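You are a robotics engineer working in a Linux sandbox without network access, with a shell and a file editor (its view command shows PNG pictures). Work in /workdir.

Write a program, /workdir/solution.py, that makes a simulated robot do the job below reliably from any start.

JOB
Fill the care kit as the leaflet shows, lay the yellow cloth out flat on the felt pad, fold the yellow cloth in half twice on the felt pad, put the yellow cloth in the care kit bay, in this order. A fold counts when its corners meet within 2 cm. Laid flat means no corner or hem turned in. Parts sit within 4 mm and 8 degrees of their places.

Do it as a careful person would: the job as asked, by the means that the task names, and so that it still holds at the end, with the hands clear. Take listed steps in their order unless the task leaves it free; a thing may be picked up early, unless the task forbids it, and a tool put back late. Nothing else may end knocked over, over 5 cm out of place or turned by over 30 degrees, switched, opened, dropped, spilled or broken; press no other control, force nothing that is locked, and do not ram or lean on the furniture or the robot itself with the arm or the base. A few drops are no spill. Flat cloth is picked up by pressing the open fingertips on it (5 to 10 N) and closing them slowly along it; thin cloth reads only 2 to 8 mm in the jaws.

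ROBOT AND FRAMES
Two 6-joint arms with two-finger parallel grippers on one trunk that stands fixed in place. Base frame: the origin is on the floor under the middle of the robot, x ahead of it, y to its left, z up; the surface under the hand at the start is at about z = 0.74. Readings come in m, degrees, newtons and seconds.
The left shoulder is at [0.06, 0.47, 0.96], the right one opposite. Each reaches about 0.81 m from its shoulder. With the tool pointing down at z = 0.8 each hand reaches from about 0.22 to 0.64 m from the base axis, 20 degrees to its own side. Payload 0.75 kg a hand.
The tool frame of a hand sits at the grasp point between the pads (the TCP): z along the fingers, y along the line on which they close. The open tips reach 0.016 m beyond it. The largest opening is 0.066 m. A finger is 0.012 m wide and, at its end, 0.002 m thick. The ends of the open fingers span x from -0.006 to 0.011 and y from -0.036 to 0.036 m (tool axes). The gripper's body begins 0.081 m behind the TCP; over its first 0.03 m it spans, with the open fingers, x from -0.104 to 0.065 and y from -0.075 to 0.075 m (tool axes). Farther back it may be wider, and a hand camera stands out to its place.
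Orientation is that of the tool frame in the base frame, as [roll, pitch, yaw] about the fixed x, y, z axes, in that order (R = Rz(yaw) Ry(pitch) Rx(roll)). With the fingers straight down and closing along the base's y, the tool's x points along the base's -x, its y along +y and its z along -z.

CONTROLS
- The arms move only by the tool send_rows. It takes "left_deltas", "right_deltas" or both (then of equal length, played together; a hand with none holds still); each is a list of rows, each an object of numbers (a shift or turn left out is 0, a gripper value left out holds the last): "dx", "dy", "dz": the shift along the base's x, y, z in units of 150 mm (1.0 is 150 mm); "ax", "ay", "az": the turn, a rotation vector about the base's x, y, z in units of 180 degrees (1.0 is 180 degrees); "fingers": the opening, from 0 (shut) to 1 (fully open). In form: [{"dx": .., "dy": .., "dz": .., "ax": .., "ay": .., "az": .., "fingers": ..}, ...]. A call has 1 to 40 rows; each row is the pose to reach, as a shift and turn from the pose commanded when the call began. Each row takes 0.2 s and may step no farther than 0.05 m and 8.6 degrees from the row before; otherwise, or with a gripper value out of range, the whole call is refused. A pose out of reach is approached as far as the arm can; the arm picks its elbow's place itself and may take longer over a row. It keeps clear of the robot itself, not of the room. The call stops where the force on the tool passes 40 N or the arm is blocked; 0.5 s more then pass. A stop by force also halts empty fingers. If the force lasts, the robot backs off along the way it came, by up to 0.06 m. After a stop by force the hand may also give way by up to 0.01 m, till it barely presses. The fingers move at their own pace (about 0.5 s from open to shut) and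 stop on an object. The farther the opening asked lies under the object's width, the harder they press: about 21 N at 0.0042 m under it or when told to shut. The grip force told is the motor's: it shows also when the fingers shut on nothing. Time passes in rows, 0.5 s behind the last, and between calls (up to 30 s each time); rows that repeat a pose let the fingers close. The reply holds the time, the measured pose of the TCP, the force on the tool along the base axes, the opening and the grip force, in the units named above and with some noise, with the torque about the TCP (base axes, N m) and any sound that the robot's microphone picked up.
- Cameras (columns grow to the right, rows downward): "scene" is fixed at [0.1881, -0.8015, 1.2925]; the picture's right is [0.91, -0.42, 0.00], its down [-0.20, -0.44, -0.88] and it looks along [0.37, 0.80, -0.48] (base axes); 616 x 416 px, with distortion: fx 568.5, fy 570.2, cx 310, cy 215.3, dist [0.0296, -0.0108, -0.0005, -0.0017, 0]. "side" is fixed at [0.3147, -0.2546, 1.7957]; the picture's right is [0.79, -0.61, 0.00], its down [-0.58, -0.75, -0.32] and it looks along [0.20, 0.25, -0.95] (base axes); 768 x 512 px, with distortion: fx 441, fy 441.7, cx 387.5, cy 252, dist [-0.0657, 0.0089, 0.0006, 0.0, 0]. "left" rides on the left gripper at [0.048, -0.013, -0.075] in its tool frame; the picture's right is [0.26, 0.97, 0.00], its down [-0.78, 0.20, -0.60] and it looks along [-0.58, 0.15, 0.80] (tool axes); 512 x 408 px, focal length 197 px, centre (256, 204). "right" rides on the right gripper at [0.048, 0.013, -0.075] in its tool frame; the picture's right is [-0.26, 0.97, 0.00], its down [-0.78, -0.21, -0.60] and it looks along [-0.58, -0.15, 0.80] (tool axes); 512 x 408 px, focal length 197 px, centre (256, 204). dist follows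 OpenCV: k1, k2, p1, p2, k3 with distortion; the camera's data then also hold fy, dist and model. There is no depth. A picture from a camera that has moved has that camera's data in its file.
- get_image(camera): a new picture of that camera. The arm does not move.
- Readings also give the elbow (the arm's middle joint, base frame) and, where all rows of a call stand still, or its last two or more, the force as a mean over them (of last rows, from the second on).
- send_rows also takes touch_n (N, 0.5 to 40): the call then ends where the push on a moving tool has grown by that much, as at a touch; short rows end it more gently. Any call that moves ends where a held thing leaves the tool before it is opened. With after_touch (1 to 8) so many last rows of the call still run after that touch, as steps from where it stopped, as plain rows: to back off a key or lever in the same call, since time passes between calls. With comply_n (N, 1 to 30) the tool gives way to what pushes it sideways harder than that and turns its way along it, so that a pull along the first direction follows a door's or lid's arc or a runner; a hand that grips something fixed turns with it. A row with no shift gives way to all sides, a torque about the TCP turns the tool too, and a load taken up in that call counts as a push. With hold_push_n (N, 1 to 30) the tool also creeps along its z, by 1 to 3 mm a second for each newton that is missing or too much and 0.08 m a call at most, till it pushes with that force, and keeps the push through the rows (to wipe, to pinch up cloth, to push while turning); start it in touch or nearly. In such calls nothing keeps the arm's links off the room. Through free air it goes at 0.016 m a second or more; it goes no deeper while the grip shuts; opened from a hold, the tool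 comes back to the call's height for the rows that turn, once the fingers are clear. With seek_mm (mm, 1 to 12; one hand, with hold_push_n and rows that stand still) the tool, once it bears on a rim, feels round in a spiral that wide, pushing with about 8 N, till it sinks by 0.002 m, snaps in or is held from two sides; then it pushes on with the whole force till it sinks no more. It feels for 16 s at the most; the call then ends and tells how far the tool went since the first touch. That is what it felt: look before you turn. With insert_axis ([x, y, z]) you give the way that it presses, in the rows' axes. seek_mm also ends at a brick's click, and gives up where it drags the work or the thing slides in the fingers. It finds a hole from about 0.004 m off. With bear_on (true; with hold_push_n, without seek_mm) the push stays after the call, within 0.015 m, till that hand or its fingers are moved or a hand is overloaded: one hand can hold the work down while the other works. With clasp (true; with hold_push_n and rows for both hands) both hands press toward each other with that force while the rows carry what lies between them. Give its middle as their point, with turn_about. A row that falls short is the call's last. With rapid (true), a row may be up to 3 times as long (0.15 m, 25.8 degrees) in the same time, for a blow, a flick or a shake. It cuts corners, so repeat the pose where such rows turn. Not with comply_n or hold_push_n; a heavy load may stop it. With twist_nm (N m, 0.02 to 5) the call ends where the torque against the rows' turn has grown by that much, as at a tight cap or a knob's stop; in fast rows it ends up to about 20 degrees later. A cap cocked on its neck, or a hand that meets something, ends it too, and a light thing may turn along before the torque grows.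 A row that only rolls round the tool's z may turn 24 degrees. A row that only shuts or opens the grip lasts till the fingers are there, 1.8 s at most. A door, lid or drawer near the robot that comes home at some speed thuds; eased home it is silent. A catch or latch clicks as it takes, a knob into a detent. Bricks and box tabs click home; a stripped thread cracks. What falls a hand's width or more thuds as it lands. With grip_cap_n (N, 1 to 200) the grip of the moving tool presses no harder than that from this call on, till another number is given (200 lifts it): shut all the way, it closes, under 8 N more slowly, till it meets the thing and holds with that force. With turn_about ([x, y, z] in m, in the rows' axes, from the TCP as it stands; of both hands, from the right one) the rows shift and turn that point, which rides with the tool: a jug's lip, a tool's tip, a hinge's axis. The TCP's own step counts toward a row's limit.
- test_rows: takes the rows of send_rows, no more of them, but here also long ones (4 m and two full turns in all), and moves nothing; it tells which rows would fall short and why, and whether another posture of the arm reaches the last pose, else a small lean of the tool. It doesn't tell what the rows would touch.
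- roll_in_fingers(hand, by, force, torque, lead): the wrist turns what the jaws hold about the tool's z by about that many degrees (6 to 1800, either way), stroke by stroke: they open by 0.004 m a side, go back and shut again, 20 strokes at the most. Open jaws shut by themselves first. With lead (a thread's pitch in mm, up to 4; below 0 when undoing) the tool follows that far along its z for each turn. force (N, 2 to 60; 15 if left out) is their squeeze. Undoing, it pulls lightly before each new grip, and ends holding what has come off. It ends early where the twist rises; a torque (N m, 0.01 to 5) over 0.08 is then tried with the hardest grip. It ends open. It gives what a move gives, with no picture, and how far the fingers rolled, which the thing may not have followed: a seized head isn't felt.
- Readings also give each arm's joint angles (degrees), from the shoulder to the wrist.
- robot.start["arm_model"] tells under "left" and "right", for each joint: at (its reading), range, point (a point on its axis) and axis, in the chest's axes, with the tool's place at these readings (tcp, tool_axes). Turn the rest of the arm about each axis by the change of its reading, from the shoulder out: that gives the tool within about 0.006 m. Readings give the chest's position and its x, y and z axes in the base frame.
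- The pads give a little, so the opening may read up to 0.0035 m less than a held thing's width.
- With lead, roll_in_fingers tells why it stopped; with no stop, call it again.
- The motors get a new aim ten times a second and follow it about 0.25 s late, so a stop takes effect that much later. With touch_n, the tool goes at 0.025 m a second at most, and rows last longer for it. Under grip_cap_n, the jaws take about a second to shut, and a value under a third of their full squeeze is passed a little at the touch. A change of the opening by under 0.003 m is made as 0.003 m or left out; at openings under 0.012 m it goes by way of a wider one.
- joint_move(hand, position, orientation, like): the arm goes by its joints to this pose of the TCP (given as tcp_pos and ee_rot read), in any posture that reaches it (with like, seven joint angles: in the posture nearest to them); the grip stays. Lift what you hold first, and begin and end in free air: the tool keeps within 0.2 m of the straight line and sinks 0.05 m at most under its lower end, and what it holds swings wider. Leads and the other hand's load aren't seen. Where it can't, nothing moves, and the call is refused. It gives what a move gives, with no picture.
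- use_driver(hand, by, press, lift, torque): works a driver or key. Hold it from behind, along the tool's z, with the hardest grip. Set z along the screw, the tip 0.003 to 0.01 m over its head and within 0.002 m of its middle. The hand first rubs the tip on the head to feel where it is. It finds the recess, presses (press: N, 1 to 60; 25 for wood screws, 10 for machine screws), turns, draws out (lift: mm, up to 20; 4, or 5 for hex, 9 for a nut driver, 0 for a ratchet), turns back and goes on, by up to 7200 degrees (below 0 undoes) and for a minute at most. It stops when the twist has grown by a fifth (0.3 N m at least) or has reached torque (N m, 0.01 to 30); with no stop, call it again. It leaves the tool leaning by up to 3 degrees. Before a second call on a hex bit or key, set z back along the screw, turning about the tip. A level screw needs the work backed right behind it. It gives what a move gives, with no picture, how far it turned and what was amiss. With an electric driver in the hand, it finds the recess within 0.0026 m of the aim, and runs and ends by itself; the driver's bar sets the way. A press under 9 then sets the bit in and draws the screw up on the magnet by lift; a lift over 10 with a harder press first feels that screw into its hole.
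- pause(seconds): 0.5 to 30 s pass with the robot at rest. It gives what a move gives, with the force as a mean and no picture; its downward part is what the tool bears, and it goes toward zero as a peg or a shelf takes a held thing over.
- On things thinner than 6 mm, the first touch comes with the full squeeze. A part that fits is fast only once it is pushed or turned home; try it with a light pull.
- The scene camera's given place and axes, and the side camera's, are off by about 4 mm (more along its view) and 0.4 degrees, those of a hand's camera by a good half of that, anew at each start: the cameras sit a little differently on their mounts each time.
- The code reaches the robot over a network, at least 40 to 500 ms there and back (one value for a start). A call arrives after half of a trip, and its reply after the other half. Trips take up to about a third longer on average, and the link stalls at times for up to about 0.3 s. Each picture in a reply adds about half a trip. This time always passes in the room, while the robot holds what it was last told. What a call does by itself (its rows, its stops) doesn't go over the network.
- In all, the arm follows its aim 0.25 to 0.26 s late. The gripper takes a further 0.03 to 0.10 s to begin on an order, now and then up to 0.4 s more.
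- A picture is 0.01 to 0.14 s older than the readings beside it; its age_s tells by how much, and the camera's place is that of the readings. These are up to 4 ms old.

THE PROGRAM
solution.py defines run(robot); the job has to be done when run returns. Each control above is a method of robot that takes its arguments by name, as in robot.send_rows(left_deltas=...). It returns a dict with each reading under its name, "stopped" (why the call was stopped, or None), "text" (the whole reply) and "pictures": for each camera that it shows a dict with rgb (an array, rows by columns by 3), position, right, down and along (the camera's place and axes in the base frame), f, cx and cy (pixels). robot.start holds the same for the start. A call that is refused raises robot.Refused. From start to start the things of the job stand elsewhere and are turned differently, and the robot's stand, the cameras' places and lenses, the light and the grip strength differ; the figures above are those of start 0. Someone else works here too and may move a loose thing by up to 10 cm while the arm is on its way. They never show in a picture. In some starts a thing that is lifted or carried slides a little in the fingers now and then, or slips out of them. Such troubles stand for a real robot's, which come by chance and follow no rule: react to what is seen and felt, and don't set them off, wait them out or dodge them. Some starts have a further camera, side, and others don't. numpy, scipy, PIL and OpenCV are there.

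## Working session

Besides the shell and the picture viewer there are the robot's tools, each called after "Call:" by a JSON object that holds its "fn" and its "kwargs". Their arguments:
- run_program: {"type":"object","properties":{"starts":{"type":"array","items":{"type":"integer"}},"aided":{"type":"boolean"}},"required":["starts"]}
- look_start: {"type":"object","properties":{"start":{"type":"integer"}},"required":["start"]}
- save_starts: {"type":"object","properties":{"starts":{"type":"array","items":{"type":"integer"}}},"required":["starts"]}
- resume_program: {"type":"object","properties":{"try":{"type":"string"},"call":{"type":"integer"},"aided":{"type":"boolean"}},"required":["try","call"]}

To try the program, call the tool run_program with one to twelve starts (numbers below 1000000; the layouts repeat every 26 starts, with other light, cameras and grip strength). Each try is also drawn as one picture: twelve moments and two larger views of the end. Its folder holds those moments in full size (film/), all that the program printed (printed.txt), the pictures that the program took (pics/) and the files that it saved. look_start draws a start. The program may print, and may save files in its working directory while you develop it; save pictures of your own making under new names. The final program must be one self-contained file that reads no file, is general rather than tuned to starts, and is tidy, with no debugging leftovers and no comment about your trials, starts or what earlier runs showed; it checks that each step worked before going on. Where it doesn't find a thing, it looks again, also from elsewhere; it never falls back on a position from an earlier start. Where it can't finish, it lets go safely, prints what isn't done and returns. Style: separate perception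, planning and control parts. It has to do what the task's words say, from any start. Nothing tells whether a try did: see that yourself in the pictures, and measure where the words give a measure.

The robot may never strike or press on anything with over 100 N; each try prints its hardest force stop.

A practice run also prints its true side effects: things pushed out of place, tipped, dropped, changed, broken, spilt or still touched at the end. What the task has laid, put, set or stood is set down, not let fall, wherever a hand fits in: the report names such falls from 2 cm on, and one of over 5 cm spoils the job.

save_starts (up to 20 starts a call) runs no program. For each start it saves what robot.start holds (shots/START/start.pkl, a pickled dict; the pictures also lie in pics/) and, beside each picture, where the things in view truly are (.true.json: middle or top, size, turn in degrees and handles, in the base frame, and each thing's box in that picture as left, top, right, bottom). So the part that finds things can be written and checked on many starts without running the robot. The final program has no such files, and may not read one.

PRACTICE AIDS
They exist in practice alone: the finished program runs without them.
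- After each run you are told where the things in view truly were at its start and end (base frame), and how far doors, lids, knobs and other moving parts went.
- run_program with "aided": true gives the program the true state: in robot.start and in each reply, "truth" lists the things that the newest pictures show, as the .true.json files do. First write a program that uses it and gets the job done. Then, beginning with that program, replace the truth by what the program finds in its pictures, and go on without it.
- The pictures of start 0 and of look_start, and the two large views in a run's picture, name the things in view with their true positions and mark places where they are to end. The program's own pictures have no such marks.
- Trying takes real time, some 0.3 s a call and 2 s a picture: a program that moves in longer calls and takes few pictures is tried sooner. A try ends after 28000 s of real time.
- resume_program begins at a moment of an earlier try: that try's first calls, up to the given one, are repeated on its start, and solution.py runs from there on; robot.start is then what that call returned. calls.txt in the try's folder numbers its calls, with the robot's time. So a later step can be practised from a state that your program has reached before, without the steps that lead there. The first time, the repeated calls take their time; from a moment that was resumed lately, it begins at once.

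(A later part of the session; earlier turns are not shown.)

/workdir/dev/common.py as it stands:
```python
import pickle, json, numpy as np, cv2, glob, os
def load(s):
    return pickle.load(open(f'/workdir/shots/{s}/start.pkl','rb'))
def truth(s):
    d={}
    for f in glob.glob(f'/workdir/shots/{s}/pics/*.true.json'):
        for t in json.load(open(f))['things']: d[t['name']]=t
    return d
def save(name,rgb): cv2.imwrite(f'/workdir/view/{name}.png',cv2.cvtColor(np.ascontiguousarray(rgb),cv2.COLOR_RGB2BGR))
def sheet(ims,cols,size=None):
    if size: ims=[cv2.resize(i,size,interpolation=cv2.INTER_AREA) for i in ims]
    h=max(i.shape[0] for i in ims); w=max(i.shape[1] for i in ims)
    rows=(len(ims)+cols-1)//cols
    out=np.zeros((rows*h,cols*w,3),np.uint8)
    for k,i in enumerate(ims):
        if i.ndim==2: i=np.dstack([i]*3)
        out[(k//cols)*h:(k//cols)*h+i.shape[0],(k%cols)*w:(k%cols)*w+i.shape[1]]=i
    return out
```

```bash
cd /workdir; ls runs | grep '^113' | tr '\n' ' '; echo; for d in runs/113_start*; do echo $d; grep -E "shape" $d/log.txt | cut -c1-220 | head -12; done | head -120
```

```text
113_start52 113_start53 113_start54 113_start56 113_start57 113_start58 113_start60 113_start62 113_start65 113_start68 113_start70 113_start73 
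runs/113_start52
shape 0.201 [115. 190.] [87, 185, 73, 135] 0.72 [1.2, 1.8, 0.7, 2.4] [[-1, 2], [-11, 1], [0, 2], [-73, 1]] (0.2, [[0, 0, 0], [55, -70, 0], [-25, -19, 25], [107, 103, 4]], [40, 89, 98, 149, 181, 181])
shape 0.89 [283. 277.] [265, 214, 286, 275] 0.89 [0.7, 1.2, 0.8, 0.4] [[-4, 1], [-1, 3], [53, -14], [-2, 0]] (0.9, [[0, 0, 0], [-49, 231, -9], [-274, 272, -9], [-262, -4, -12]], [229, 236, 262, 276, 317, 386])
shape 0.906 [283. 274.] [275, 220, 283, 272] 0.91 [0.6, 0.7, 1.2, 0.5] [[-4, 2], [3, -1], [52, -13], [-2, -1]] (0.92, [[0, 0, 0], [-53, 232, -10], [-277, 269, -9], [-268, -6, -13]], [227, 238, 268, 275, 321, 386])
shape 0.931 [282. 277.] [274, 224, 284, 274] 0.93 [0.4, 0.8, 2.2, 0.5] [[-4, 2], [0, 0], [40, -32], [-3, 0]] (0.95, [[0, 0, 0], [-34, 257, -5], [-271, 274, -10], [-270, -1, -12]], [238, 259, 270, 275, 350, 386])
shape 0.932 [282. 276.] [275, 228, 283, 273] 0.94 [0.4, 0.7, 2.1, 0.6] [[-4, 3], [3, -3], [42, -30], [-3, 0]] (0.95, [[0, 0, 0], [-37, 255, -4], [-272, 271, -10], [-268, -5, -12]], [236, 258, 268, 276, 348, 384])
shape 0.931 [284. 276.] [276, 223, 284, 273] 0.93 [0.4, 0.7, 2.5, 0.4] [[-4, 1], [3, -2], [40, -33], [-3, 0]] (0.94, [[0, 0, 0], [-31, 254, -9], [-265, 279, -9], [-269, 5, -11]], [235, 256, 269, 274, 344, 385])
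shape 0.932 [282. 276.] [274, 231, 275, 272] 0.94 [0.4, 0.7, inf, 0.4] [[-4, 3], [3, -1], [34, -26], [-3, 0]] (0.96, [[0, 0, 0], [-33, 255, -10], [-268, 275, -10], [-267, 0, -12]], [236, 257, 267, 275, 346, 384])
runs/113_start53
shape 0.202 [116. 190.] [82, 135, 108, 134] 0.72 [1.2, 2.5, 2.4, 2.6] [[-18, -19], [-7, 2], [21, -63], [-68, -2]] (0.2, [[0, 0, 0], [55, -70, 0], [-25, -19, 25], [107, 103, 4]], [40, 89, 98, 149, 181, 181])
shape 0.949 [279. 278.] [273, 255, 268, 271] 0.96 [0.5, 0.7, 0.8, 0.3] [[0, 1], [9, -5], [9, -5], [2, 0]] (0.95, [[0, 0, 0], [5, 255, -9], [-255, 274, -14], [-264, 2, -16]], [255, 261, 264, 272, 369, 375])
shape 0.951 [282. 275.] [271, 253, 270, 272] 0.96 [0.5, 0.8, 0.7, 0.4] [[1, 1], [7, -2], [13, -2], [4, 1]] (0.94, [[0, 0, 0], [2, 253, -9], [-257, 272, -14], [-264, 1, -16]], [253, 260, 264, 271, 366, 374])
shape 0.961 [280. 278.] [272, 260, 270, 271] 0.97 [0.4, 0.7, 0.9, 0.5] [[1, 0], [9, -5], [13, -3], [2, 1]] (0.97, [[0, 0, 0], [5, 259, -9], [-254, 278, -14], [-264, 8, -12]], [259, 260, 264, 270, 368, 377])
shape 0.96 [283. 273.] [275, 262, 270, 267] 0.97 [0.4, 0.7, 1.1, 0.4] [[0, -2], [10, -4], [13, -6], [1, 1]] (0.96, [[0, 0, 0], [5, 264, -9], [-252, 281, -11], [-265, 18, -8]], [258, 263, 264, 266, 365, 378])
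shape 0.466 [154. 258.] [151, 250, 127, 238] 0.92 [0.7, 0.5, 1.2, 2.0] [[-1, -2], [123, -28], [43, -2], [-3, -4]] (0.47, [[0, 0, 0], [21, 239, 7], [102, 245, 18], [28, 20, 1]], [34, 82, 219, 237, 240, 266])
shape 0.963 [277. 279.] [276, 264, 276, 272] 0.98 [0.5, 0.8, 0.8, 0.4] [[-1, 2], [10, -3], [11, -3], [4, 2]] (0.97, [[0, 0, 0], [26, 262, -13], [-240, 292, -13], [-264, 22, -20]], [264, 266, 268, 271, 376, 378])
shape 0.961 [282. 277.] [280, 262, 274, 268] 0.96 [0.6, 0.8, 1.1, 0.5] [[-2, -1], [9, -4], [10, -6], [3, 3]] (0.96, [[0, 0, 0], [25, 263, -13], [-239, 290, -8], [-267, 28, -15]], [264, 265, 265, 269, 375, 376])
shape 0.968 [282. 279.] [283, 264, 274, 270] 0.97 [0.5, 0.7, 1.4, 0.5] [[-1, -1], [12, -7], [9, -7], [3, 4]] (0.97, [[0, 0, 0], [27, 263, -14], [-238, 292, -8], [-267, 28, -15]], [265, 266, 267, 269, 376, 377])
shape 0.971 [281. 282.] [280, 260, 274, 273] 0.96 [0.7, 0.8, 1.5, 0.4] [[-2, -1], [10, -4], [8, -6], [3, 3]] (0.97, [[0, 0, 0], [29, 261, -14], [-237, 295, -8], [-266, 28, -15]], [263, 268, 268, 269, 376, 378])
shape 0.494 [142. 288.] [136, 291, 127, 273] 0.95 [0.4, 0.7, 1.1, 1.6] [[0, 0], [135, -16], [128, 7], [1, 5]] (0.49, [[0, 0, 0], [31, 267, 4], [23, 256, 31], [0, 3, 6]], [7, 30, 255, 259, 266, 269])
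shape 0.502 [142. 287.] [140, 287, 139, 269] 0.96 [0.8, 0.5, 0.9, 1.8] [[-2, -2], [129, -15], [121, 1], [-18, -9]] (0.49, [[0, 0, 0], [28, 270, 6], [7, 255, 22], [-8, -5, 0]], [9, 30, 256, 261, 272, 277])
runs/113_start54
shape 0.2 [114. 190.] [87, 183, 70, 134] 0.72 [1.2, 1.8, 0.8, 2.3] [[-24, -14], [-9, 5], [-4, 6], [-74, 4]] (0.2, [[0, 0, 0], [55, -70, 0], [-25, -19, 25], [107, 103, 4]], [40, 89, 98, 149, 181, 181])
shape 0.955 [279. 279.] [264, 249, 279, 271] 0.96 [0.9, 0.4, 0.9, 0.4] [[1, 2], [3, 2], [13, 12], [-3, 0]] (0.97, [[0, 0, 0], [9, 239, -9], [-251, 291, -7], [-261, 18, -11]], [239, 262, 265, 273, 349, 384])
shape 0.86 [276. 280.] [262, 249, 277, 220] 0.87 [0.5, 0.4, 1.1, 0.2] [[-1, 1], [5, 2], [15, 11], [-2, 1]] (0.87, [[0, 0, 0], [9, 239, -9], [-250, 272, -9], [-251, 51, -12]], [221, 239, 256, 261, 321, 370])
runs/113_start56
shape 0.203 [116. 192.] [87, 184, 69, 137] 0.72 [1.0, 1.8, 0.9, 2.5] [[-18, -20], [-2, -1], [6, 0], [-63, 0]] (0.2, [[0, 0, 0], [55, -70, 0], [-25, -19, 25], [107, 103, 4]], [40, 89, 98, 149, 181, 181])
shape 0.719 [279. 255.] [277, 168, 283, 253] 0.79 [0.5, 0.5, 1.8, 2.0] [[3, -1], [4, 0], [62, 46], [-3, 2]] (0.74, [[0, 0, 0], [-275, 25, 9], [-244, 274, 24], [-47, 121, 4]], [130, 247, 250, 251, 276, 368])
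shape 0.946 [288. 274.] [261, 258, 267, 271] 0.94 [0.8, 0.9, 1.7, 0.9] [[4, -3], [4, 2], [8, 6], [5, -1]] (0.95, [[0, 0, 0], [-259, 36, 3], [-237, 304, 0], [24, 253, 12]], [254, 262, 266, 269, 357, 385])
shape 0.948 [288. 274.] [261, 258, 266, 272] 0.94 [0.7, 1.0, 1.7, 0.9] [[4, -2], [4, 3], [9, 6], [8, 1]] (0.95, [[0, 0, 0], [-259, 36, 3], [-237, 304, 0], [24, 253, 12]], [254, 262, 266, 269, 357, 385])
shape 0.928 [286. 276.] [264, 222, 282, 272] 0.92 [0.4, 0.9, 1.6, 0.5] [[3, -1], [3, 1], [20, -12], [6, 2]] (0.93, [[0, 0, 0], [-262, 35, 10], [-237, 302, 0], [18, 232, 10]], [233, 265, 265, 268, 342, 384])
shape 0.782 [271. 271.] [269, 221, 248, 218] 0.84 [0.7, 0.8, 1.4, inf] [[3, 0], [3, 2], [21, -12], [22, 17]] (0.79, [[0, 0, 0], [-259, 73, 0], [-224, 267, 0], [17, 232, 10]], [197, 233, 244, 269, 319, 349])
shape 0.874 [274. 277.] [269, 203, 274, 268] 0.9 [0.3, 0.7, 1.0, 1.3] [[3, 3], [5, -1], [34, 1], [8, 1]] (0.88, [[0, 0, 0], [-267, 20, 0], [-242, 289, 0], [-9, 201, 3]], [201, 249, 268, 270, 315, 377])
shape 0.887 [279. 275.] [271, 203, 275, 268] 0.91 [0.3, 0.8, 1.2, 1.0] [[5, 3], [6, 0], [35, 0], [7, 0]] (0.89, [[0, 0, 0], [-269, 20, 0], [-242, 289, 0], [-9, 201, 3]], [201, 249, 270, 270, 317, 377])
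runs/113_start57
shape 0.204 [116. 190.] [85, 134, 109, 134] 0.72 [1.3, 2.0, 2.1, 2.4] [[-17, -24], [-5, -6], [22, -70], [-66, -6]] (0.2, [[0, 0, 0], [55, -70, 0], [-25, -19, 25], [107, 103, 4]], [40, 89, 98, 149, 181, 181])
shape 0.737 [281. 266.] [278, 174, 270, 265] 0.77 [0.2, 0.9, 1.0, 2.7] [[1, -2], [0, -5], [63, 66], [4, -10]] (0.75, [[0, 0, 0], [-279, -7, -2], [-267, 266, 0], [-71, 103, 5]], [125, 235, 255, 273, 279, 377])
shape 0.962 [285. 279.] [274, 246, 287, 273] 0.95 [0.3, 0.7, 0.5, 0.4] [[1, -4], [3, -7], [22, 5], [3, -3]] (0.96, [[0, 0, 0], [-272, 4, -3], [-272, 277, -3], [-6, 234, 1]], [234, 269, 272, 273, 352, 388])
shape 0.968 [287. 279.] [276, 241, 288, 273] 0.95 [0.4, 1.0, 0.6, 0.3] [[2, -3], [3, -2], [24, 1], [5, -4]] (0.98, [[0, 0, 0], [-275, 1, -3], [-275, 275, -3], [-8, 238, 0]], [238, 270, 274, 275, 357, 389])
shape 0.97 [284. 278.] [272, 258, 283, 272] 0.96 [0.3, 0.7, 0.8, 0.2] [[1, -2], [4, -5], [18, -2], [4, -3]] (0.98, [[0, 0, 0], [-269, 9, -1], [-267, 282, -3], [1, 254, 0]], [254, 269, 269, 273, 365, 388])
shape 0.977 [284. 278.] [274, 254, 283, 273] 0.97 [0.3, 1.0, 0.7, 0.4] [[1, -2], [1, -4], [17, -4], [5, -3]] (0.99, [[0, 0, 0], [-274, 5, -2], [-272, 279, -3], [-2, 253, 0]], [253, 271, 274, 274, 368, 390])
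shape 0.965 [283. 278.] [266, 256, 282, 271] 0.96 [0.3, 0.8, 1.0, 0.3] [[1, -1], [-1, -3], [13, -8], [4, -3]] (0.98, [[0, 0, 0], [-268, 13, 0], [-262, 285, 0], [9, 260, 3]], [260, 268, 272, 272, 371, 387])
shape 0.975 [284. 277.] [275, 267, 274, 271] 0.97 [0.3, 0.8, 0.6, 0.3] [[1, -1], [2, -5], [5, -6], [5, -3]] (0.99, [[0, 0, 0], [-273, 8, 0], [-267, 281, 0], [6, 268, 3]], [268, 273, 273, 273, 381, 388])
shape 0.979 [283. 276.] [278, 267, 272, 273] 0.98 [0.5, 0.9, 0.5, 0.4] [[-1, -4], [2, -2], [6, -7], [3, -2]] (0.99, [[0, 0, 0], [-274, 8, 0], [-269, 278, 0], [0, 272, 0]], [269, 270, 272, 274, 380, 387])
shape 0.983 [281. 282.] [273, 265, 278, 276] 0.97 [0.3, 1.0, 0.8, 0.5] [[0, -5], [2, -5], [7, -8], [2, -3]] (0.99, [[0, 0, 0], [-271, 8, 0], [-267, 282, 0], [6, 268, 0]], [268, 271, 273, 274, 380, 388])
shape 0.461 [145. 279.] [135, 262, 131, 279] 0.89 [0.4, 0.6, 1.5, 0.8] [[-4, -7], [132, -8], [133, -19], [4, -2]] (0.44, [[0, 0, 0], [-4, 2, 5], [2, 264, 2], [10, 273, 5]], [7, 12, 262, 264, 271, 273])
shape 0.246 [146. 147.] [145, 131, 120, 144] 0.9 [0.7, 0.8, 0.9, 0.4] [[-17, -130], [128, -128], [111, -7], [3, 8]] (0.24, [[0, 0, 0], [-3, 15, 2], [-5, 6, -7], [7, 11, -5]], [10, 13, 13, 13, 14, 15])
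runs/113_start58
shape 0.206 [117. 190.] [86, 137, 108, 134] 0.73 [1.1, 2.0, 2.2, 2.5] [[-23, -17], [-10, 2], [18, -59], [-72, 1]] (0.2, [[0, 0, 0], [55, -70, 0], [-25, -19, 25], [107, 103, 4]], [40, 89, 98, 149, 181, 181])
shape 0.785 [285. 254.] [271, 181, 293, 251] 0.85 [0.5, 0.8, 1.7, 2.8] [[-2, 0], [-4, 0], [43, 54], [1, 5]] (0.79, [[0, 0, 0], [-273, 4, 0], [-277, 250, 18], [-36, 126, 1]], [131, 247, 267, 272, 273, 374])
shape 0.974 [284. 280.] [272, 264, 277, 272] 0.96 [0.4, 1.0, 0.8, 0.4] [[-1, 0], [-3, 1], [0, 5], [-2, 0]] (0.97, [[0, 0, 0], [-273, 11, 2], [-264, 283, -3], [11, 260, 0]], [260, 272, 273, 276, 378, 387])
shape 0.967 [287. 273.] [274, 262, 273, 269] 0.97 [0.6, 0.9, 1.0, 0.4] [[-2, -4], [-2, 5], [-1, 4], [-2, 2]] (0.96, [[0, 0, 0], [-274, 15, 6], [-265, 278, 0], [7, 263, 0]], [263, 263, 272, 274, 375, 384])
shape 0.501 [143. 289.] [140, 288, 131, 276] 0.95 [0.6, 0.6, 1.1, 0.6] [[-4, -1], [136, 8], [125, 23], [-4, 3]] (0.49, [[0, 0, 0], [-4, 11, -1], [-23, 264, 3], [-18, 272, 3]], [9, 12, 254, 261, 265, 273])
shape 0.343 [189. 209.] [164, 140, 133, 211] 0.68 [1.1, 1.8, 0.7, 0.5] [[43, -36], [138, -118], [124, 22], [-4, 2]] (0.34, [[0, 0, 0], [42, 170, 10], [34, 168, 5], [38, 173, 4]], [6, 8, 10, 171, 175, 177])
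shape 0.946 [283. 279.] [261, 245, 283, 274] 0.94 [0.6, 1.1, 1.2, 0.4] [[0, -2], [-1, 2], [11, 8], [-1, 1]] (0.95, [[0, 0, 0], [-262, 0, 1], [-274, 270, -3], [-4, 239, 0]], [239, 262, 270, 272, 352, 385])
shape 0.958 [285. 276.] [268, 242, 283, 273] 0.95 [0.6, 0.9, 1.2, 0.4] [[1, -1], [-1, 2], [13, 7], [0, 0]] (0.96, [[0, 0, 0], [-269, -5, 1], [-281, 266, -3], [-11, 238, 0]], [238, 269, 271, 271, 354, 387])
shape 0.969 [281. 280.] [270, 260, 279, 267] 0.97 [0.5, 0.9, 0.7, 0.3] [[0, -1], [-3, 1], [6, -1], [-3, 0]] (0.97, [[0, 0, 0], [-273, 6, -1], [-273, 273, 1], [-3, 261, 0]], [261, 267, 270, 273, 371, 386])
shape 0.948 [287. 275.] [276, 266, 237, 266] 0.94 [0.8, 0.9, 1.3, 0.4] [[-4, -2], [-1, 5], [28, 24], [-3, 2]] (0.94, [[0, 0, 0], [-273, 16, 1], [-266, 278, 4], [-60, 245, 10]], [209, 252, 262, 273, 313, 385])
runs/113_start60
shape 0.204 [115. 190.] [88, 184, 72, 134] 0.73 [1.3, 1.7, 0.9, 2.3] [[-19, -22], [-4, -5], [4, -5], [-67, -4]] (0.2, [[0, 0, 0], [55, -70, 0], [-25, -19, 25], [107, 103, 4]], [40, 89, 98, 149, 181, 181])
shape 0.721 [277. 265.] [272, 173, 268, 258] 0.77 [0.4, 1.1, 1.2, 2.9] [[2, -1], [-3, -3], [57, 64], [6, -8]] (0.73, [[0, 0, 0], [-277, 14, -1], [-259, 279, 3], [-61, 107, 2]], [123, 235, 262, 266, 277, 381])
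shape 0.927 [277. 276.] [262, 277, 257, 270] 0.95 [1.0, 0.5, 0.7, 0.3] [[1, -1], [-2, -4], [3, 0], [5, -2]] (0.94, [[0, 0, 0], [-43, -269, -3], [-305, -235, -3], [-257, 31, 7]], [259, 264, 270, 272, 369, 385])
shape 0.956 [282. 275.] [268, 275, 258, 271] 0.97 [0.7, 0.5, 0.6, 0.3] [[1, 1], [-3, -4], [2, -2], [6, -1]] (0.97, [[0, 0, 0], [-29, -271, -3], [-299, -243, -3], [-261, 27, 7]], [262, 271, 273, 273, 378, 385])
shape 0.958 [276. 283.] [269, 278, 259, 268] 0.96 [0.8, 0.5, 0.8, 0.3] [[2, 0], [1, -6], [0, -3], [6, -2]] (0.97, [[0, 0, 0], [-34, -273, 1], [-301, -238, -3], [-263, 29, 8]], [265, 269, 270, 275, 379, 384])
shape 0.971 [284. 279.] [275, 279, 265, 272] 0.96 [1.0, 0.6, 0.6, 0.3] [[0, -4], [2, -8], [3, -4], [5, 0]] (0.97, [[0, 0, 0], [-39, -272, 1], [-308, -232, 0], [-265, 32, 11]], [267, 268, 272, 275, 379, 386])
shape 0.969 [283. 279.] [275, 280, 265, 271] 0.96 [1.0, 0.5, 0.6, 0.3] [[0, -3], [2, -8], [3, -3], [5, 0]] (0.97, [[0, 0, 0], [-39, -272, 1], [-308, -232, 0], [-265, 32, 11]], [267, 268, 272, 275, 379, 386])
shape 0.966 [282. 278.] [275, 279, 266, 272] 0.96 [1.0, 0.3, 0.7, 0.3] [[-1, -3], [2, -7], [3, -3], [4, 0]] (0.97, [[0, 0, 0], [-39, -272, 1], [-308, -232, 0], [-265, 32, 11]], [267, 268, 272, 275, 379, 386])
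shape 0.965 [282. 277.] [275, 278, 267, 272] 0.97 [1.0, 0.3, 0.6, 0.3] [[-1, -3], [2, -6], [3, -3], [4, 0]] (0.97, [[0, 0, 0], [-39, -272, 1], [-308, -232, 0], [-265, 32, 11]], [267, 268, 272, 275, 379, 386])
shape 0.965 [282. 277.] [275, 279, 266, 272] 0.97 [1.1, 0.3, 0.6, 0.2] [[-1, -4], [2, -6], [3, -3], [4, 0]] (0.97, [[0, 0, 0], [-39, -272, 1], [-308, -232, 0], [-265, 32, 11]], [267, 268, 272, 275, 379, 386])
shape 0.964 [282. 277.] [274, 278, 266, 272] 0.97 [1.0, 0.3, 0.5, 0.3] [[-1, -3], [1, -7], [3, -4], [4, 0]] (0.97, [[0, 0, 0], [-39, -272, 1], [-308, -232, 0], [-265, 32, 11]], [267, 268, 272, 275, 379, 386])
shape 0.964 [282. 277.] [275, 278, 266, 272] 0.97 [1.1, 0.3, 0.6, 0.3] [[-1, -3], [2, -7], [3, -4], [4, 0]] (0.97, [[0, 0, 0], [-39, -272, 1], [-308, -232, 0], [-265, 32, 11]], [267, 268, 272, 275, 379, 386])
runs/113_start62
shape 0.202 [114. 191.] [85, 138, 105, 136] 0.73 [0.9, 2.1, 1.8, 2.4] [[-22, -18], [-7, 3], [18, -55], [-71, 1]] (0.2, [[0, 0, 0], [55, -70, 0], [-25, -19, 25], [107, 103, 4]], [40, 89, 98, 149, 181, 181])
shape 0.699 [277. 267.] [271, 126, 310, 269] 0.74 [0.3, 0.9, 1.4, 1.6] [[3, 0], [4, 5], [82, 0], [-1, -3]] (0.72, [[0, 0, 0], [-269, 4, -3], [-267, 275, -1], [-74, 131, 1]], [150, 233, 241, 269, 271, 383])
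shape 0.644 [284. 251.] [274, 107, 317, 248] 0.71 [0.2, 0.5, 2.2, 2.6] [[3, 0], [9, -1], [73, -35], [3, 1]] (0.66, [[0, 0, 0], [-45, 140, 0], [-234, 286, 7], [-265, 40, -6]], [147, 239, 242, 248, 268, 370])
shape 0.863 [280. 274.] [244, 263, 252, 271] 0.88 [0.3, 0.3, 1.0, 0.2] [[-17, -2], [7, 1], [2, -1], [2, -2]] (0.89, [[0, 0, 0], [250, -35, 2], [242, -300, 12], [23, -271, -1]], [221, 252, 265, 272, 327, 386])
shape 0.869 [280. 274.] [244, 264, 253, 270] 0.89 [0.3, 0.3, 0.9, 0.2] [[-17, -2], [7, 1], [4, 0], [2, -2]] (0.89, [[0, 0, 0], [249, -35, 1], [241, -300, 11], [23, -270, -2]], [220, 251, 265, 271, 326, 385])
runs/113_start65
shape 0.209 [118. 191.] [87, 137, 109, 136] 0.73 [1.1, 2.0, 2.3, 2.4] [[-17, -23], [-2, -5], [25, -66], [-64, -4]] (0.2, [[0, 0, 0], [55, -70, 0], [-25, -19, 25], [107, 103, 4]], [40, 89, 98, 149, 181, 181])
shape 0.912 [292. 278.] [266, 222, 292, 275] 0.88 [0.4, 0.3, 1.3, 0.4] [[3, -3], [7, -5], [32, -8], [4, -4]] (0.92, [[0, 0, 0], [10, 223, -4], [-244, 295, -5], [-262, 20, -9]], [223, 263, 264, 276, 339, 383])
shape 0.971 [288. 276.] [270, 261, 274, 273] 0.96 [0.5, 0.5, 0.6, 0.5] [[4, -2], [6, -3], [9, -1], [5, -4]] (0.98, [[0, 0, 0], [16, 259, -1], [-253, 291, -4], [-267, 17, -9]], [259, 268, 271, 274, 372, 386])
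shape 0.971 [280. 283.] [270, 258, 268, 272] 0.96 [0.6, 0.6, 1.6, 0.3] [[4, -2], [9, -7], [3, 0], [4, -4]] (0.98, [[0, 0, 0], [12, 251, -6], [-256, 285, -8], [-264, 11, -13]], [251, 265, 270, 274, 366, 383])
shape 0.996 [285. 279.] [279, 278, 268, 274] 0.98 [0.6, 0.7, 0.8, 0.4] [[2, -6], [13, -6], [11, -1], [4, -3]] (0.98, [[0, 0, 0], [9, 273, -4], [-251, 291, -5], [-267, 20, -10]], [261, 268, 272, 273, 374, 384])
shape 0.513 [146. 290.] [141, 293, 135, 281] 0.95 [0.6, 0.7, 0.7, 1.2] [[1, -6], [134, -9], [140, 15], [6, 0]] (0.51, [[0, 0, 0], [-11, 275, 0], [-18, 260, 6], [8, 7, 17]], [18, 20, 255, 261, 269, 275])
shape 0.516 [146. 291.] [134, 293, 121, 283] 0.95 [0.5, 0.4, 0.7, 2.6] [[3, -5], [132, -7], [132, 11], [12, -1]] (0.5, [[0, 0, 0], [-10, 276, 0], [-23, 259, 6], [-4, -3, 3]], [6, 22, 260, 263, 276, 279])
shape 0.333 [161. 223.] [171, 133, 125, 229] 0.73 [0.8, 1.6, 0.6, 0.7] [[24, -36], [175, 45], [128, -14], [3, 1]] (0.33, [[0, 0, 0], [39, 176, -4], [20, 156, 1], [41, 191, 4]], [17, 28, 41, 157, 180, 195])
shape 0.959 [285. 280.] [261, 267, 267, 275] 0.94 [0.5, 0.5, 0.9, 0.4] [[3, -4], [4, -2], [8, 0], [5, -4]] (0.96, [[0, 0, 0], [22, 264, 7], [-240, 302, 0], [-258, 28, -1]], [260, 265, 265, 275, 366, 386])
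shape 0.967 [279. 284.] [264, 274, 266, 274] 0.96 [0.5, 0.5, 1.0, 0.3] [[4, -4], [7, -6], [8, 1], [6, -3]] (0.97, [[0, 0, 0], [28, 265, 5], [-233, 307, -3], [-259, 35, -5]], [261, 264, 267, 273, 368, 385])
shape 0.973 [285. 278.] [269, 271, 258, 274] 0.96 [0.6, 0.8, 1.3, 0.3] [[2, -5], [7, -4], [8, 5], [5, -1]] (0.96, [[0, 0, 0], [28, 260, -2], [-223, 311, 3], [-261, 44, -1]], [256, 262, 265, 270, 361, 383])
shape 0.988 [284. 280.] [272, 274, 265, 276] 0.97 [0.4, 0.6, 1.2, 0.4] [[5, -3], [9, -7], [7, 3], [7, -4]] (0.99, [[0, 0, 0], [19, 264, 4], [-244, 300, -5], [-266, 25, -7]], [265, 266, 267, 276, 372, 387])
runs/113_start68
shape 0.205 [115. 192.] [86, 186, 72, 136] 0.73 [1.2, 2.0, 0.4, 2.4] [[6, -8], [-5, -8], [5, -6], [-67, -8]] (0.2, [[0, 0, 0], [55, -70, 0], [-25, -19, 25], [107, 103, 4]], [40, 89, 98, 149, 181, 181])
shape 0.959 [280. 278.] [264, 274, 272, 269] 0.97 [0.4, 0.5, 0.4, 0.4] [[1, -4], [1, -7], [5, -7], [4, -7]] (0.97, [[0, 0, 0], [270, -21, -1], [248, -293, -3], [-15, -271, -2]], [264, 271, 271, 273, 379, 384])
shape 0.983 [283. 278.] [275, 277, 272, 272] 0.98 [0.4, 0.5, 0.6, 0.3] [[1, -8], [1, -8], [4, -8], [3, -4]] (0.98, [[0, 0, 0], [269, -27, -6], [241, -302, -6], [-31, -266, -4]], [268, 270, 274, 276, 384, 386])
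shape 0.977 [283. 277.] [276, 276, 272, 271] 0.98 [0.4, 0.4, 0.4, 0.4] [[1, -6], [2, -9], [4, -9], [3, -4]] (0.98, [[0, 0, 0], [269, -27, -6], [241, -302, -6], [-31, -266, -4]], [268, 270, 274, 276, 384, 386])
shape 0.976 [282. 277.] [276, 276, 271, 271] 0.98 [0.3, 0.5, 0.3, 0.3] [[1, -7], [2, -8], [4, -9], [3, -3]] (0.98, [[0, 0, 0], [269, -27, -6], [241, -302, -6], [-31, -266, -4]], [268, 270, 274, 276, 384, 386])
shape 0.975 [282. 277.] [275, 276, 270, 271] 0.98 [0.4, 0.5, 0.3, 0.5] [[1, -6], [2, -8], [2, -8], [3, -3]] (0.98, [[0, 0, 0], [269, -27, -6], [241, -302, -6], [-31, -266, -4]], [268, 270, 274, 276, 384, 386])
shape 0.974 [282. 277.] [275, 276, 271, 270] 0.98 [0.4, 0.4, 0.4, 0.4] [[2, -6], [2, -8], [4, -9], [3, -4]] (0.98, [[0, 0, 0], [269, -27, -6], [241, -302, -6], [-31, -266, -4]], [268, 270, 274, 276, 384, 386])
shape 0.975 [282. 277.] [275, 276, 271, 271] 0.98 [0.3, 0.4, 0.3, 0.3] [[1, -7], [2, -8], [4, -8], [4, -4]] (0.98, [[0, 0, 0], [269, -27, -6], [241, -302, -6], [-31, -266, -4]], [268, 270, 274, 276, 384, 386])
shape 0.974 [282. 277.] [275, 276, 271, 271] 0.98 [0.4, 0.5, 0.4, 0.3] [[2, -6], [2, -8], [4, -8], [4, -4]] (0.98, [[0, 0, 0], [269, -27, -6], [241, -302, -6], [-31, -266, -4]], [268, 270, 274, 276, 384, 386])
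shape 0.976 [282. 277.] [275, 276, 270, 271] 0.98 [0.3, 0.4, 0.2, 0.4] [[1, -7], [2, -8], [4, -8], [4, -3]] (0.98, [[0, 0, 0], [269, -27, -6], [241, -302, -6], [-31, -266, -4]], [268, 270, 274, 276, 384, 386])
shape 0.975 [282. 277.] [275, 277, 271, 271] 0.98 [0.3, 0.5, 0.3, 0.4] [[1, -6], [2, -8], [4, -8], [4, -4]] (0.98, [[0, 0, 0], [269, -27, -6], [241, -302, -6], [-31, -266, -4]], [268, 270, 274, 276, 384, 386])
shape 0.975 [282. 277.] [275, 276, 271, 271] 0.98 [0.4, 0.4, 0.4, 0.4] [[2, -6], [2, -8], [4, -9], [4, -4]] (0.98, [[0, 0, 0], [269, -27, -6], [241, -302, -6], [-31, -266, -4]], [268, 270, 274, 276, 384, 386])
runs/113_start70
shape 0.201 [114. 190.] [87, 185, 73, 133] 0.72 [1.3, 1.7, 0.6, 2.4] [[2, 1], [-8, 0], [1, 2], [-72, 0]] (0.2, [[0, 0, 0], [55, -70, 0], [-25, -19, 25], [107, 103, 4]], [40, 89, 98, 149, 181, 181])
shape 0.885 [277. 277.] [269, 223, 279, 273] 0.91 [0.3, 0.6, 1.1, 0.3] [[-1, 3], [3, -2], [41, -21], [-1, -2]] (0.9, [[0, 0, 0], [-11, 240, -8], [-238, 299, -9], [-264, 23, -11]], [235, 240, 265, 277, 333, 382])
shape 0.881 [276. 277.] [270, 221, 279, 270] 0.9 [0.4, 0.6, 1.3, 0.4] [[-1, 2], [4, -1], [41, -21], [0, -2]] (0.89, [[0, 0, 0], [-11, 240, -8], [-239, 298, -9], [-264, 25, -11]], [235, 240, 265, 274, 332, 382])
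shape 0.891 [278. 276.] [272, 222, 277, 270] 0.91 [0.3, 0.9, 1.1, 0.3] [[1, 0], [1, 3], [40, -17], [0, -2]] (0.91, [[0, 0, 0], [-16, 241, -7], [-244, 297, -8], [-270, 26, -7]], [235, 242, 271, 272, 333, 384])
shape 0.888 [278. 276.] [275, 223, 278, 268] 0.91 [0.4, 0.7, 1.0, 0.4] [[1, 0], [4, 0], [42, -19], [-1, -2]] (0.9, [[0, 0, 0], [-16, 241, -7], [-243, 296, -8], [-270, 27, -7]], [234, 242, 270, 271, 332, 383])
shape 0.893 [278. 275.] [270, 231, 279, 273] 0.92 [0.5, 0.5, 0.7, 0.3] [[-1, 0], [1, 0], [39, -16], [0, -2]] (0.91, [[0, 0, 0], [-8, 244, -6], [-239, 296, -7], [-267, 23, -6]], [237, 244, 268, 274, 340, 381])
shape 0.894 [279. 274.] [271, 231, 279, 272] 0.92 [0.5, 0.5, 0.7, 0.4] [[-1, 0], [2, -1], [40, -16], [0, -2]] (0.91, [[0, 0, 0], [-8, 244, -6], [-239, 296, -7], [-267, 23, -6]], [237, 244, 268, 274, 340, 381])
runs/113_start73
shape 0.204 [115. 190.] [88, 187, 72, 136] 0.73 [1.1, 1.8, 0.8, 2.4] [[1, 1], [-9, -1], [2, 2], [-70, 1]] (0.2, [[0, 0, 0], [55, -70, 0], [-25, -19, 25], [107, 103, 4]], [40, 89, 98, 149, 181, 181])
shape 0.969 [280. 279.] [272, 275, 273, 271] 0.97 [0.5, 0.6, 0.5, 0.4] [[-1, 1], [-2, -1], [4, 2], [-1, 0]] (0.98, [[0, 0, 0], [267, -26, 11], [251, -298, 3], [-20, -272, 1]], [268, 272, 273, 273, 378, 390])
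shape 0.977 [282. 278.] [278, 265, 263, 272] 0.97 [0.5, 0.6, 2.2, 0.4] [[-4, -2], [0, -2], [6, -10], [-1, 1]] (0.98, [[0, 0, 0], [253, -24, -3], [250, -296, -2], [-23, -268, -1]], [254, 269, 272, 274, 368, 387])
shape 0.974 [284. 277.] [274, 265, 275, 272] 0.97 [0.6, 0.6, 0.5, 0.5] [[0, 0], [-1, -3], [6, 0], [0, -1]] (0.98, [[0, 0, 0], [269, -13, 11], [274, -275, 3], [-1, -274, 1]], [262, 270, 274, 275, 376, 388])
shape 0.981 [284. 278.] [279, 266, 262, 274] 0.97 [0.6, 0.7, 2.0, 0.6] [[-4, -3], [-1, -4], [6, -7], [-1, 1]] (0.98, [[0, 0, 0], [253, -14, -3], [266, -283, -2], [-9, -271, -1]], [253, 269, 271, 275, 367, 388])
shape 0.447 [137. 289.] [98, 288, 92, 278] 0.88 [0.5, 2.2, 0.9, 0.9] [[-4, 0], [58, -2], [93, 11], [1, 4]] (0.44, [[0, 0, 0], [11, 27, -8], [3, -247, -8], [39, -248, -6]], [30, 36, 247, 251, 274, 276])
shape 0.327 [157. 251.] [132, 174, 122, 220] 0.65 [1.1, inf, 0.5, 2.0] [[-4, -1], [116, 55], [101, 9], [1, -2]] (0.33, [[0, 0, 0], [8, 23, -9], [-28, -194, -9], [30, 20, 21]], [26, 37, 42, 196, 220, 224])
```

```bash
cd /workdir/dev; cat flats.py; cat shows.py | head -30; cat src/e_control.py
```

```text
"""flats.py RUN starts cols size: the last look after each lay_flat / slide / fold"""
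import glob,cv2,sys,re,os
from common import save,sheet
ims=[]; size=int(sys.argv[4]); tags=sys.argv[5].split(',') if len(sys.argv)>5 else ('lay_flat','slide')
for s in sys.argv[2].split(','):
    d=f"/workdir/runs/{sys.argv[1]}_start{s}"
    ev=[(int(a),b) for a,b in re.findall(r'^\[(\d+)\] t=\d+ (\w+)',open(d+'/log.txt').read(),re.M)]+[(9999,'')]
    S=sorted(glob.glob(d+'/show_*.png'))
    for (n,t),(m,_) in zip(ev,ev[1:]):
        f=[f for f in S if n<int(f[-8:-4])<=m]
        if t in tags and f:
            im=cv2.resize(cv2.imread(f[0])[...,::-1].copy(),(size,size),interpolation=cv2.INTER_AREA); cv2.putText(im,s,(2,size-4),0,.5,(255,255,255),1); ims.append(im)
print(len(ims)); save('a',sheet(ims,int(sys.argv[3])))
"""shows.py run_start[:from-to],... cols [size]"""
import glob,cv2,sys
from common import save,sheet
ims=[]; size=int(sys.argv[3]) if len(sys.argv)>3 else 200
for a in sys.argv[1].split(','):
    run,_,rng=a.partition(':'); lo,hi=map(int,rng.split('-')) if rng else (0,9999)
    for f in sorted(glob.glob(f"/workdir/runs/{run.replace('_','_start')}/show_*.png")):
        if lo<=int(f[-8:-4])<=hi:
            im=cv2.resize(cv2.imread(f)[...,::-1].copy(),(size,size),interpolation=cv2.INTER_AREA); cv2.putText(im,run,(2,size-4),0,.45,(255,255,255),1); ims.append(im)
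print(len(ims)); save('a',sheet(ims,int(sys.argv[2])))


# ======================================================================================
# Control: one arm, moved to true poses in spite of its soft joints and their friction
# ======================================================================================

STIRRED = "left the tool"      # a stop that also comes where cloth only shifts in the fingers


class Mishap(Exception):
    """A step did not work out."""


class Interrupted(Mishap):
    """The robot refused a motion, or ended it early."""


class Link:
    """The robot's controls, with its newest readings and, as far as they are known, the commanded poses by hand."""

    def __init__(self, robot):
        self.robot, self.readings, self.aims = robot, robot.start, {}

    def call(self, control, **arguments):
        try:
            self.readings = getattr(self.robot, control)(**arguments)
        except self.robot.Refused as refusal:
            return f"refused: {refusal}"
        if self.readings["stopped"]:
            LOG("  STOPPED", self.readings["stopped"][:70])
            self.aims.clear()
        return self.readings["stopped"]

    def picture(self, camera):
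        return self.robot.get_image(camera=camera)["pictures"][camera]


class Arm(Hand):
    """Moves a hand. The commanded pose leads the true one by sag and friction."""

    SAG = np.array([0, 0.175, 0.155, 1.1, 0.6, 0]) * DEG              # per N m of the links' weight
    GIVE = np.array([0.175, 0.175, 0.155, 1.1, 0.6, 1.1]) * DEG       # per N m of load
    FRICTION = np.array([0.15, 0.11, 0.36, 0.17, 0.18, 0.13]) * DEG
    LOADED_FRICTION = np.array([0, 0.11, 0, 0, 0, 0]) * DEG           # per N m of the links' weight
    NEGLIGIBLE = np.array([0.04, 0.05, 0.06, 0.15, 0.15, 0.2]) * DEG

    @property
    def aim(self):
        return self.link.aims.get(self.hand) or self.kin.forward(self.lead(self.posture, 0))

    @property
    def lost(self):
        """Whether the part that it held has slipped out."""
        return self.held is not None and self.gap < 0.004

    def posture_for(self, pose, near):
        posture = self.kin.inverse(pose, near, reach=0.604, margin=DEG)
        if posture is None:
            raise Interrupted("a pose is out of reach")
        return posture

    def lead(self, posture, way, push=None):
        """The command under which the joints come to rest at a posture, pushing with a force at the tips."""
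        torque = -self.kin.gravity_torque(posture)
        friction = self.FRICTION + self.LOADED_FRICTION * np.abs(torque)
        aim = posture - self.offsets + self.SAG * torque + way * friction
        if push is not None:
            aim = aim + self.GIVE * (self.kin.jacobian(posture)[3:].T @ push)
        return aim

    def swing(self, posture):
        """Goes by the joints to a posture, through free air."""
        aim = self.lead(posture, np.sign(posture - self.posture))
        pose = self.kin.forward(aim)
        stopped = self.link.call(
            "joint_move", hand=self.hand, position=pose.p.tolist(), like=np.insert(aim / DEG, 2, 0).tolist(),
            orientation=Rotation.from_matrix(pose.R).as_euler("xyz", degrees=True).tolist())
        if not stopped:
            self.link.aims[self.hand] = pose
        elif stopped.startswith("refused") or (STIRRED in stopped and not self.lost):
            LOG("  by rows", stopped[:60], (self.posture / DEG).round(), (posture / DEG).round())
            self.follow(np.linspace(self.posture, posture, int(np.abs(posture - self.posture).max() / (5 * DEG)) + 2)[1:])
        else:
            raise Interrupted(stopped)

    def _send(self, aims, gaps=None):
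        perform({self: aims}, gaps)

    def script(self, postures, push=None):
        """The commands that pass through postures. Each moving joint is led by its friction, and eased at the end."""
        aims, resting = [], self.posture
        for posture in postures:
            moving = np.abs(posture - resting) > self.NEGLIGIBLE
            aims.append(self.lead(posture, np.sign(posture - resting) * moving, push))
            resting = np.where(moving, posture, resting)
        return aims + [aims[-1]] + ([self.lead(resting, 0)] if push is None else [])

    def follow(self, postures, push=None, gap=None):
        aims = self.script(postures, push)
        self._send(aims, [gap] * len(aims))

    def line(self, poses, pace):
        """The postures along straight lines through poses, at most `pace` apart."""
        near = self.posture
        postures, start = [], self.kin.forward(near)
        for end in poses:
            step = start.step_to(end)
            count = int(max(np.linalg.norm(step[3:]) / pace, np.linalg.norm(step[:3]) / (6 * DEG))) + 1
            for share in np.arange(1, count + 1) / count:
                near = self.posture_for(start.nudged(step * share), near)
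                postures.append(near)
            start = end
        return postures

    def glide(self, *poses, pace=0.025, push=None, gap=None):
        self.follow(self.line(poses, pace), push, gap)

    def rise(self):
        """Straight up, slowly at first, till the hand can travel."""
        with suppress(Interrupted):
            self.glide(self.pose.raised(0.02), pace=0.007)
        self.glide(aloft(self, self.pose))

    def settle(self, pose, point, tolerance=0.0006, tries=3):
        """Edges up on a pose, by the three big joints, till a point of the tool is where that pose puts it."""
        for _ in range(tries):
            now = self.pose.apply(point)
            miss = pose.apply(point) - now
            if np.hypot(*miss[:2]) < tolerance and abs(miss[2]) < 2.5 * tolerance:
                break
            axes, points, _, _ = self.kin.chain(self.posture)
            levers = np.vstack([np.cross(axes, now - points)[:3].T, 0.02 * np.eye(3)])
            change = np.linalg.lstsq(levers, np.r_[miss, 0, 0, 0], rcond=None)[0]
            self.follow([self.posture + np.r_[change, 0, 0, 0]])

    def grip(self, gap):
        """Sets the opening, with the arm at ease."""
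        self._send([self.lead(self.posture, 0)] * 2, [None, gap])


def perform(scripts, gaps=None):
    """Sends each arm its commanded postures as rows, in step. It goes on where a thing has stirred in the fingers."""
    arms, stirs = list(scripts), 0
    link = arms[0].link
    rows = [([arm.kin.forward(posture) for arm, posture in zip(arms, postures)], gap)
            for postures, gap in zip(zip(*scripts.values()), gaps or itertools.repeat(None))]
    while rows:
        origins = [arm.aim for arm in arms]
        rows = list(in_short_steps(origins, rows))
        batch = rows[:40]
        stopped = link.call("send_rows", **{arm.hand + "_deltas": [as_row(origins[i].step_to(aims[i]), gap) for aims, gap in batch]
                                            for i, arm in enumerate(arms)})
        if not stopped:
            link.aims.update(zip([arm.hand for arm in arms], batch[-1][0]))
            rows = rows[len(batch):]
        elif STIRRED in stopped and stirs < 8 and not any(arm.lost for arm in arms):
            row = re.search(r"row (\d+)", stopped)
            rows, stirs = rows[min(int(row[1]) if row else len(batch), len(rows) - 1):], stirs + 1
        else:
            raise Interrupted(stopped)


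def in_short_steps(last, rows):
    """Rows of poses and an opening, with more put in where a step is too long."""
    for aims, gap in rows:
        steps = np.array([a.step_to(b) for a, b in zip(last, aims)])
        count = int((np.linalg.norm(steps.reshape(-1, 2, 3), axis=2) / [7.5 * DEG, 0.044]).max()) + 1
        for done in range(1, count + 1):
            yield [aim.nudged(step * done / count) for aim, step in zip(last, steps)], gap
        last = aims


def as_row(step, gap):
    row = dict(zip(["ax", "ay", "az", "dx", "dy", "dz"], (step / np.repeat([np.pi, 0.15], 3)).tolist()))
    return row if gap is None else row | {"fingers": float(np.clip(gap / OPENING, 0, 1))}
```

```bash
cd /workdir/dev; python flats.py 113 52,53,54,56,57,58,60,62,65,68,70,73 8 200 lay_flat
```

```text
32
```

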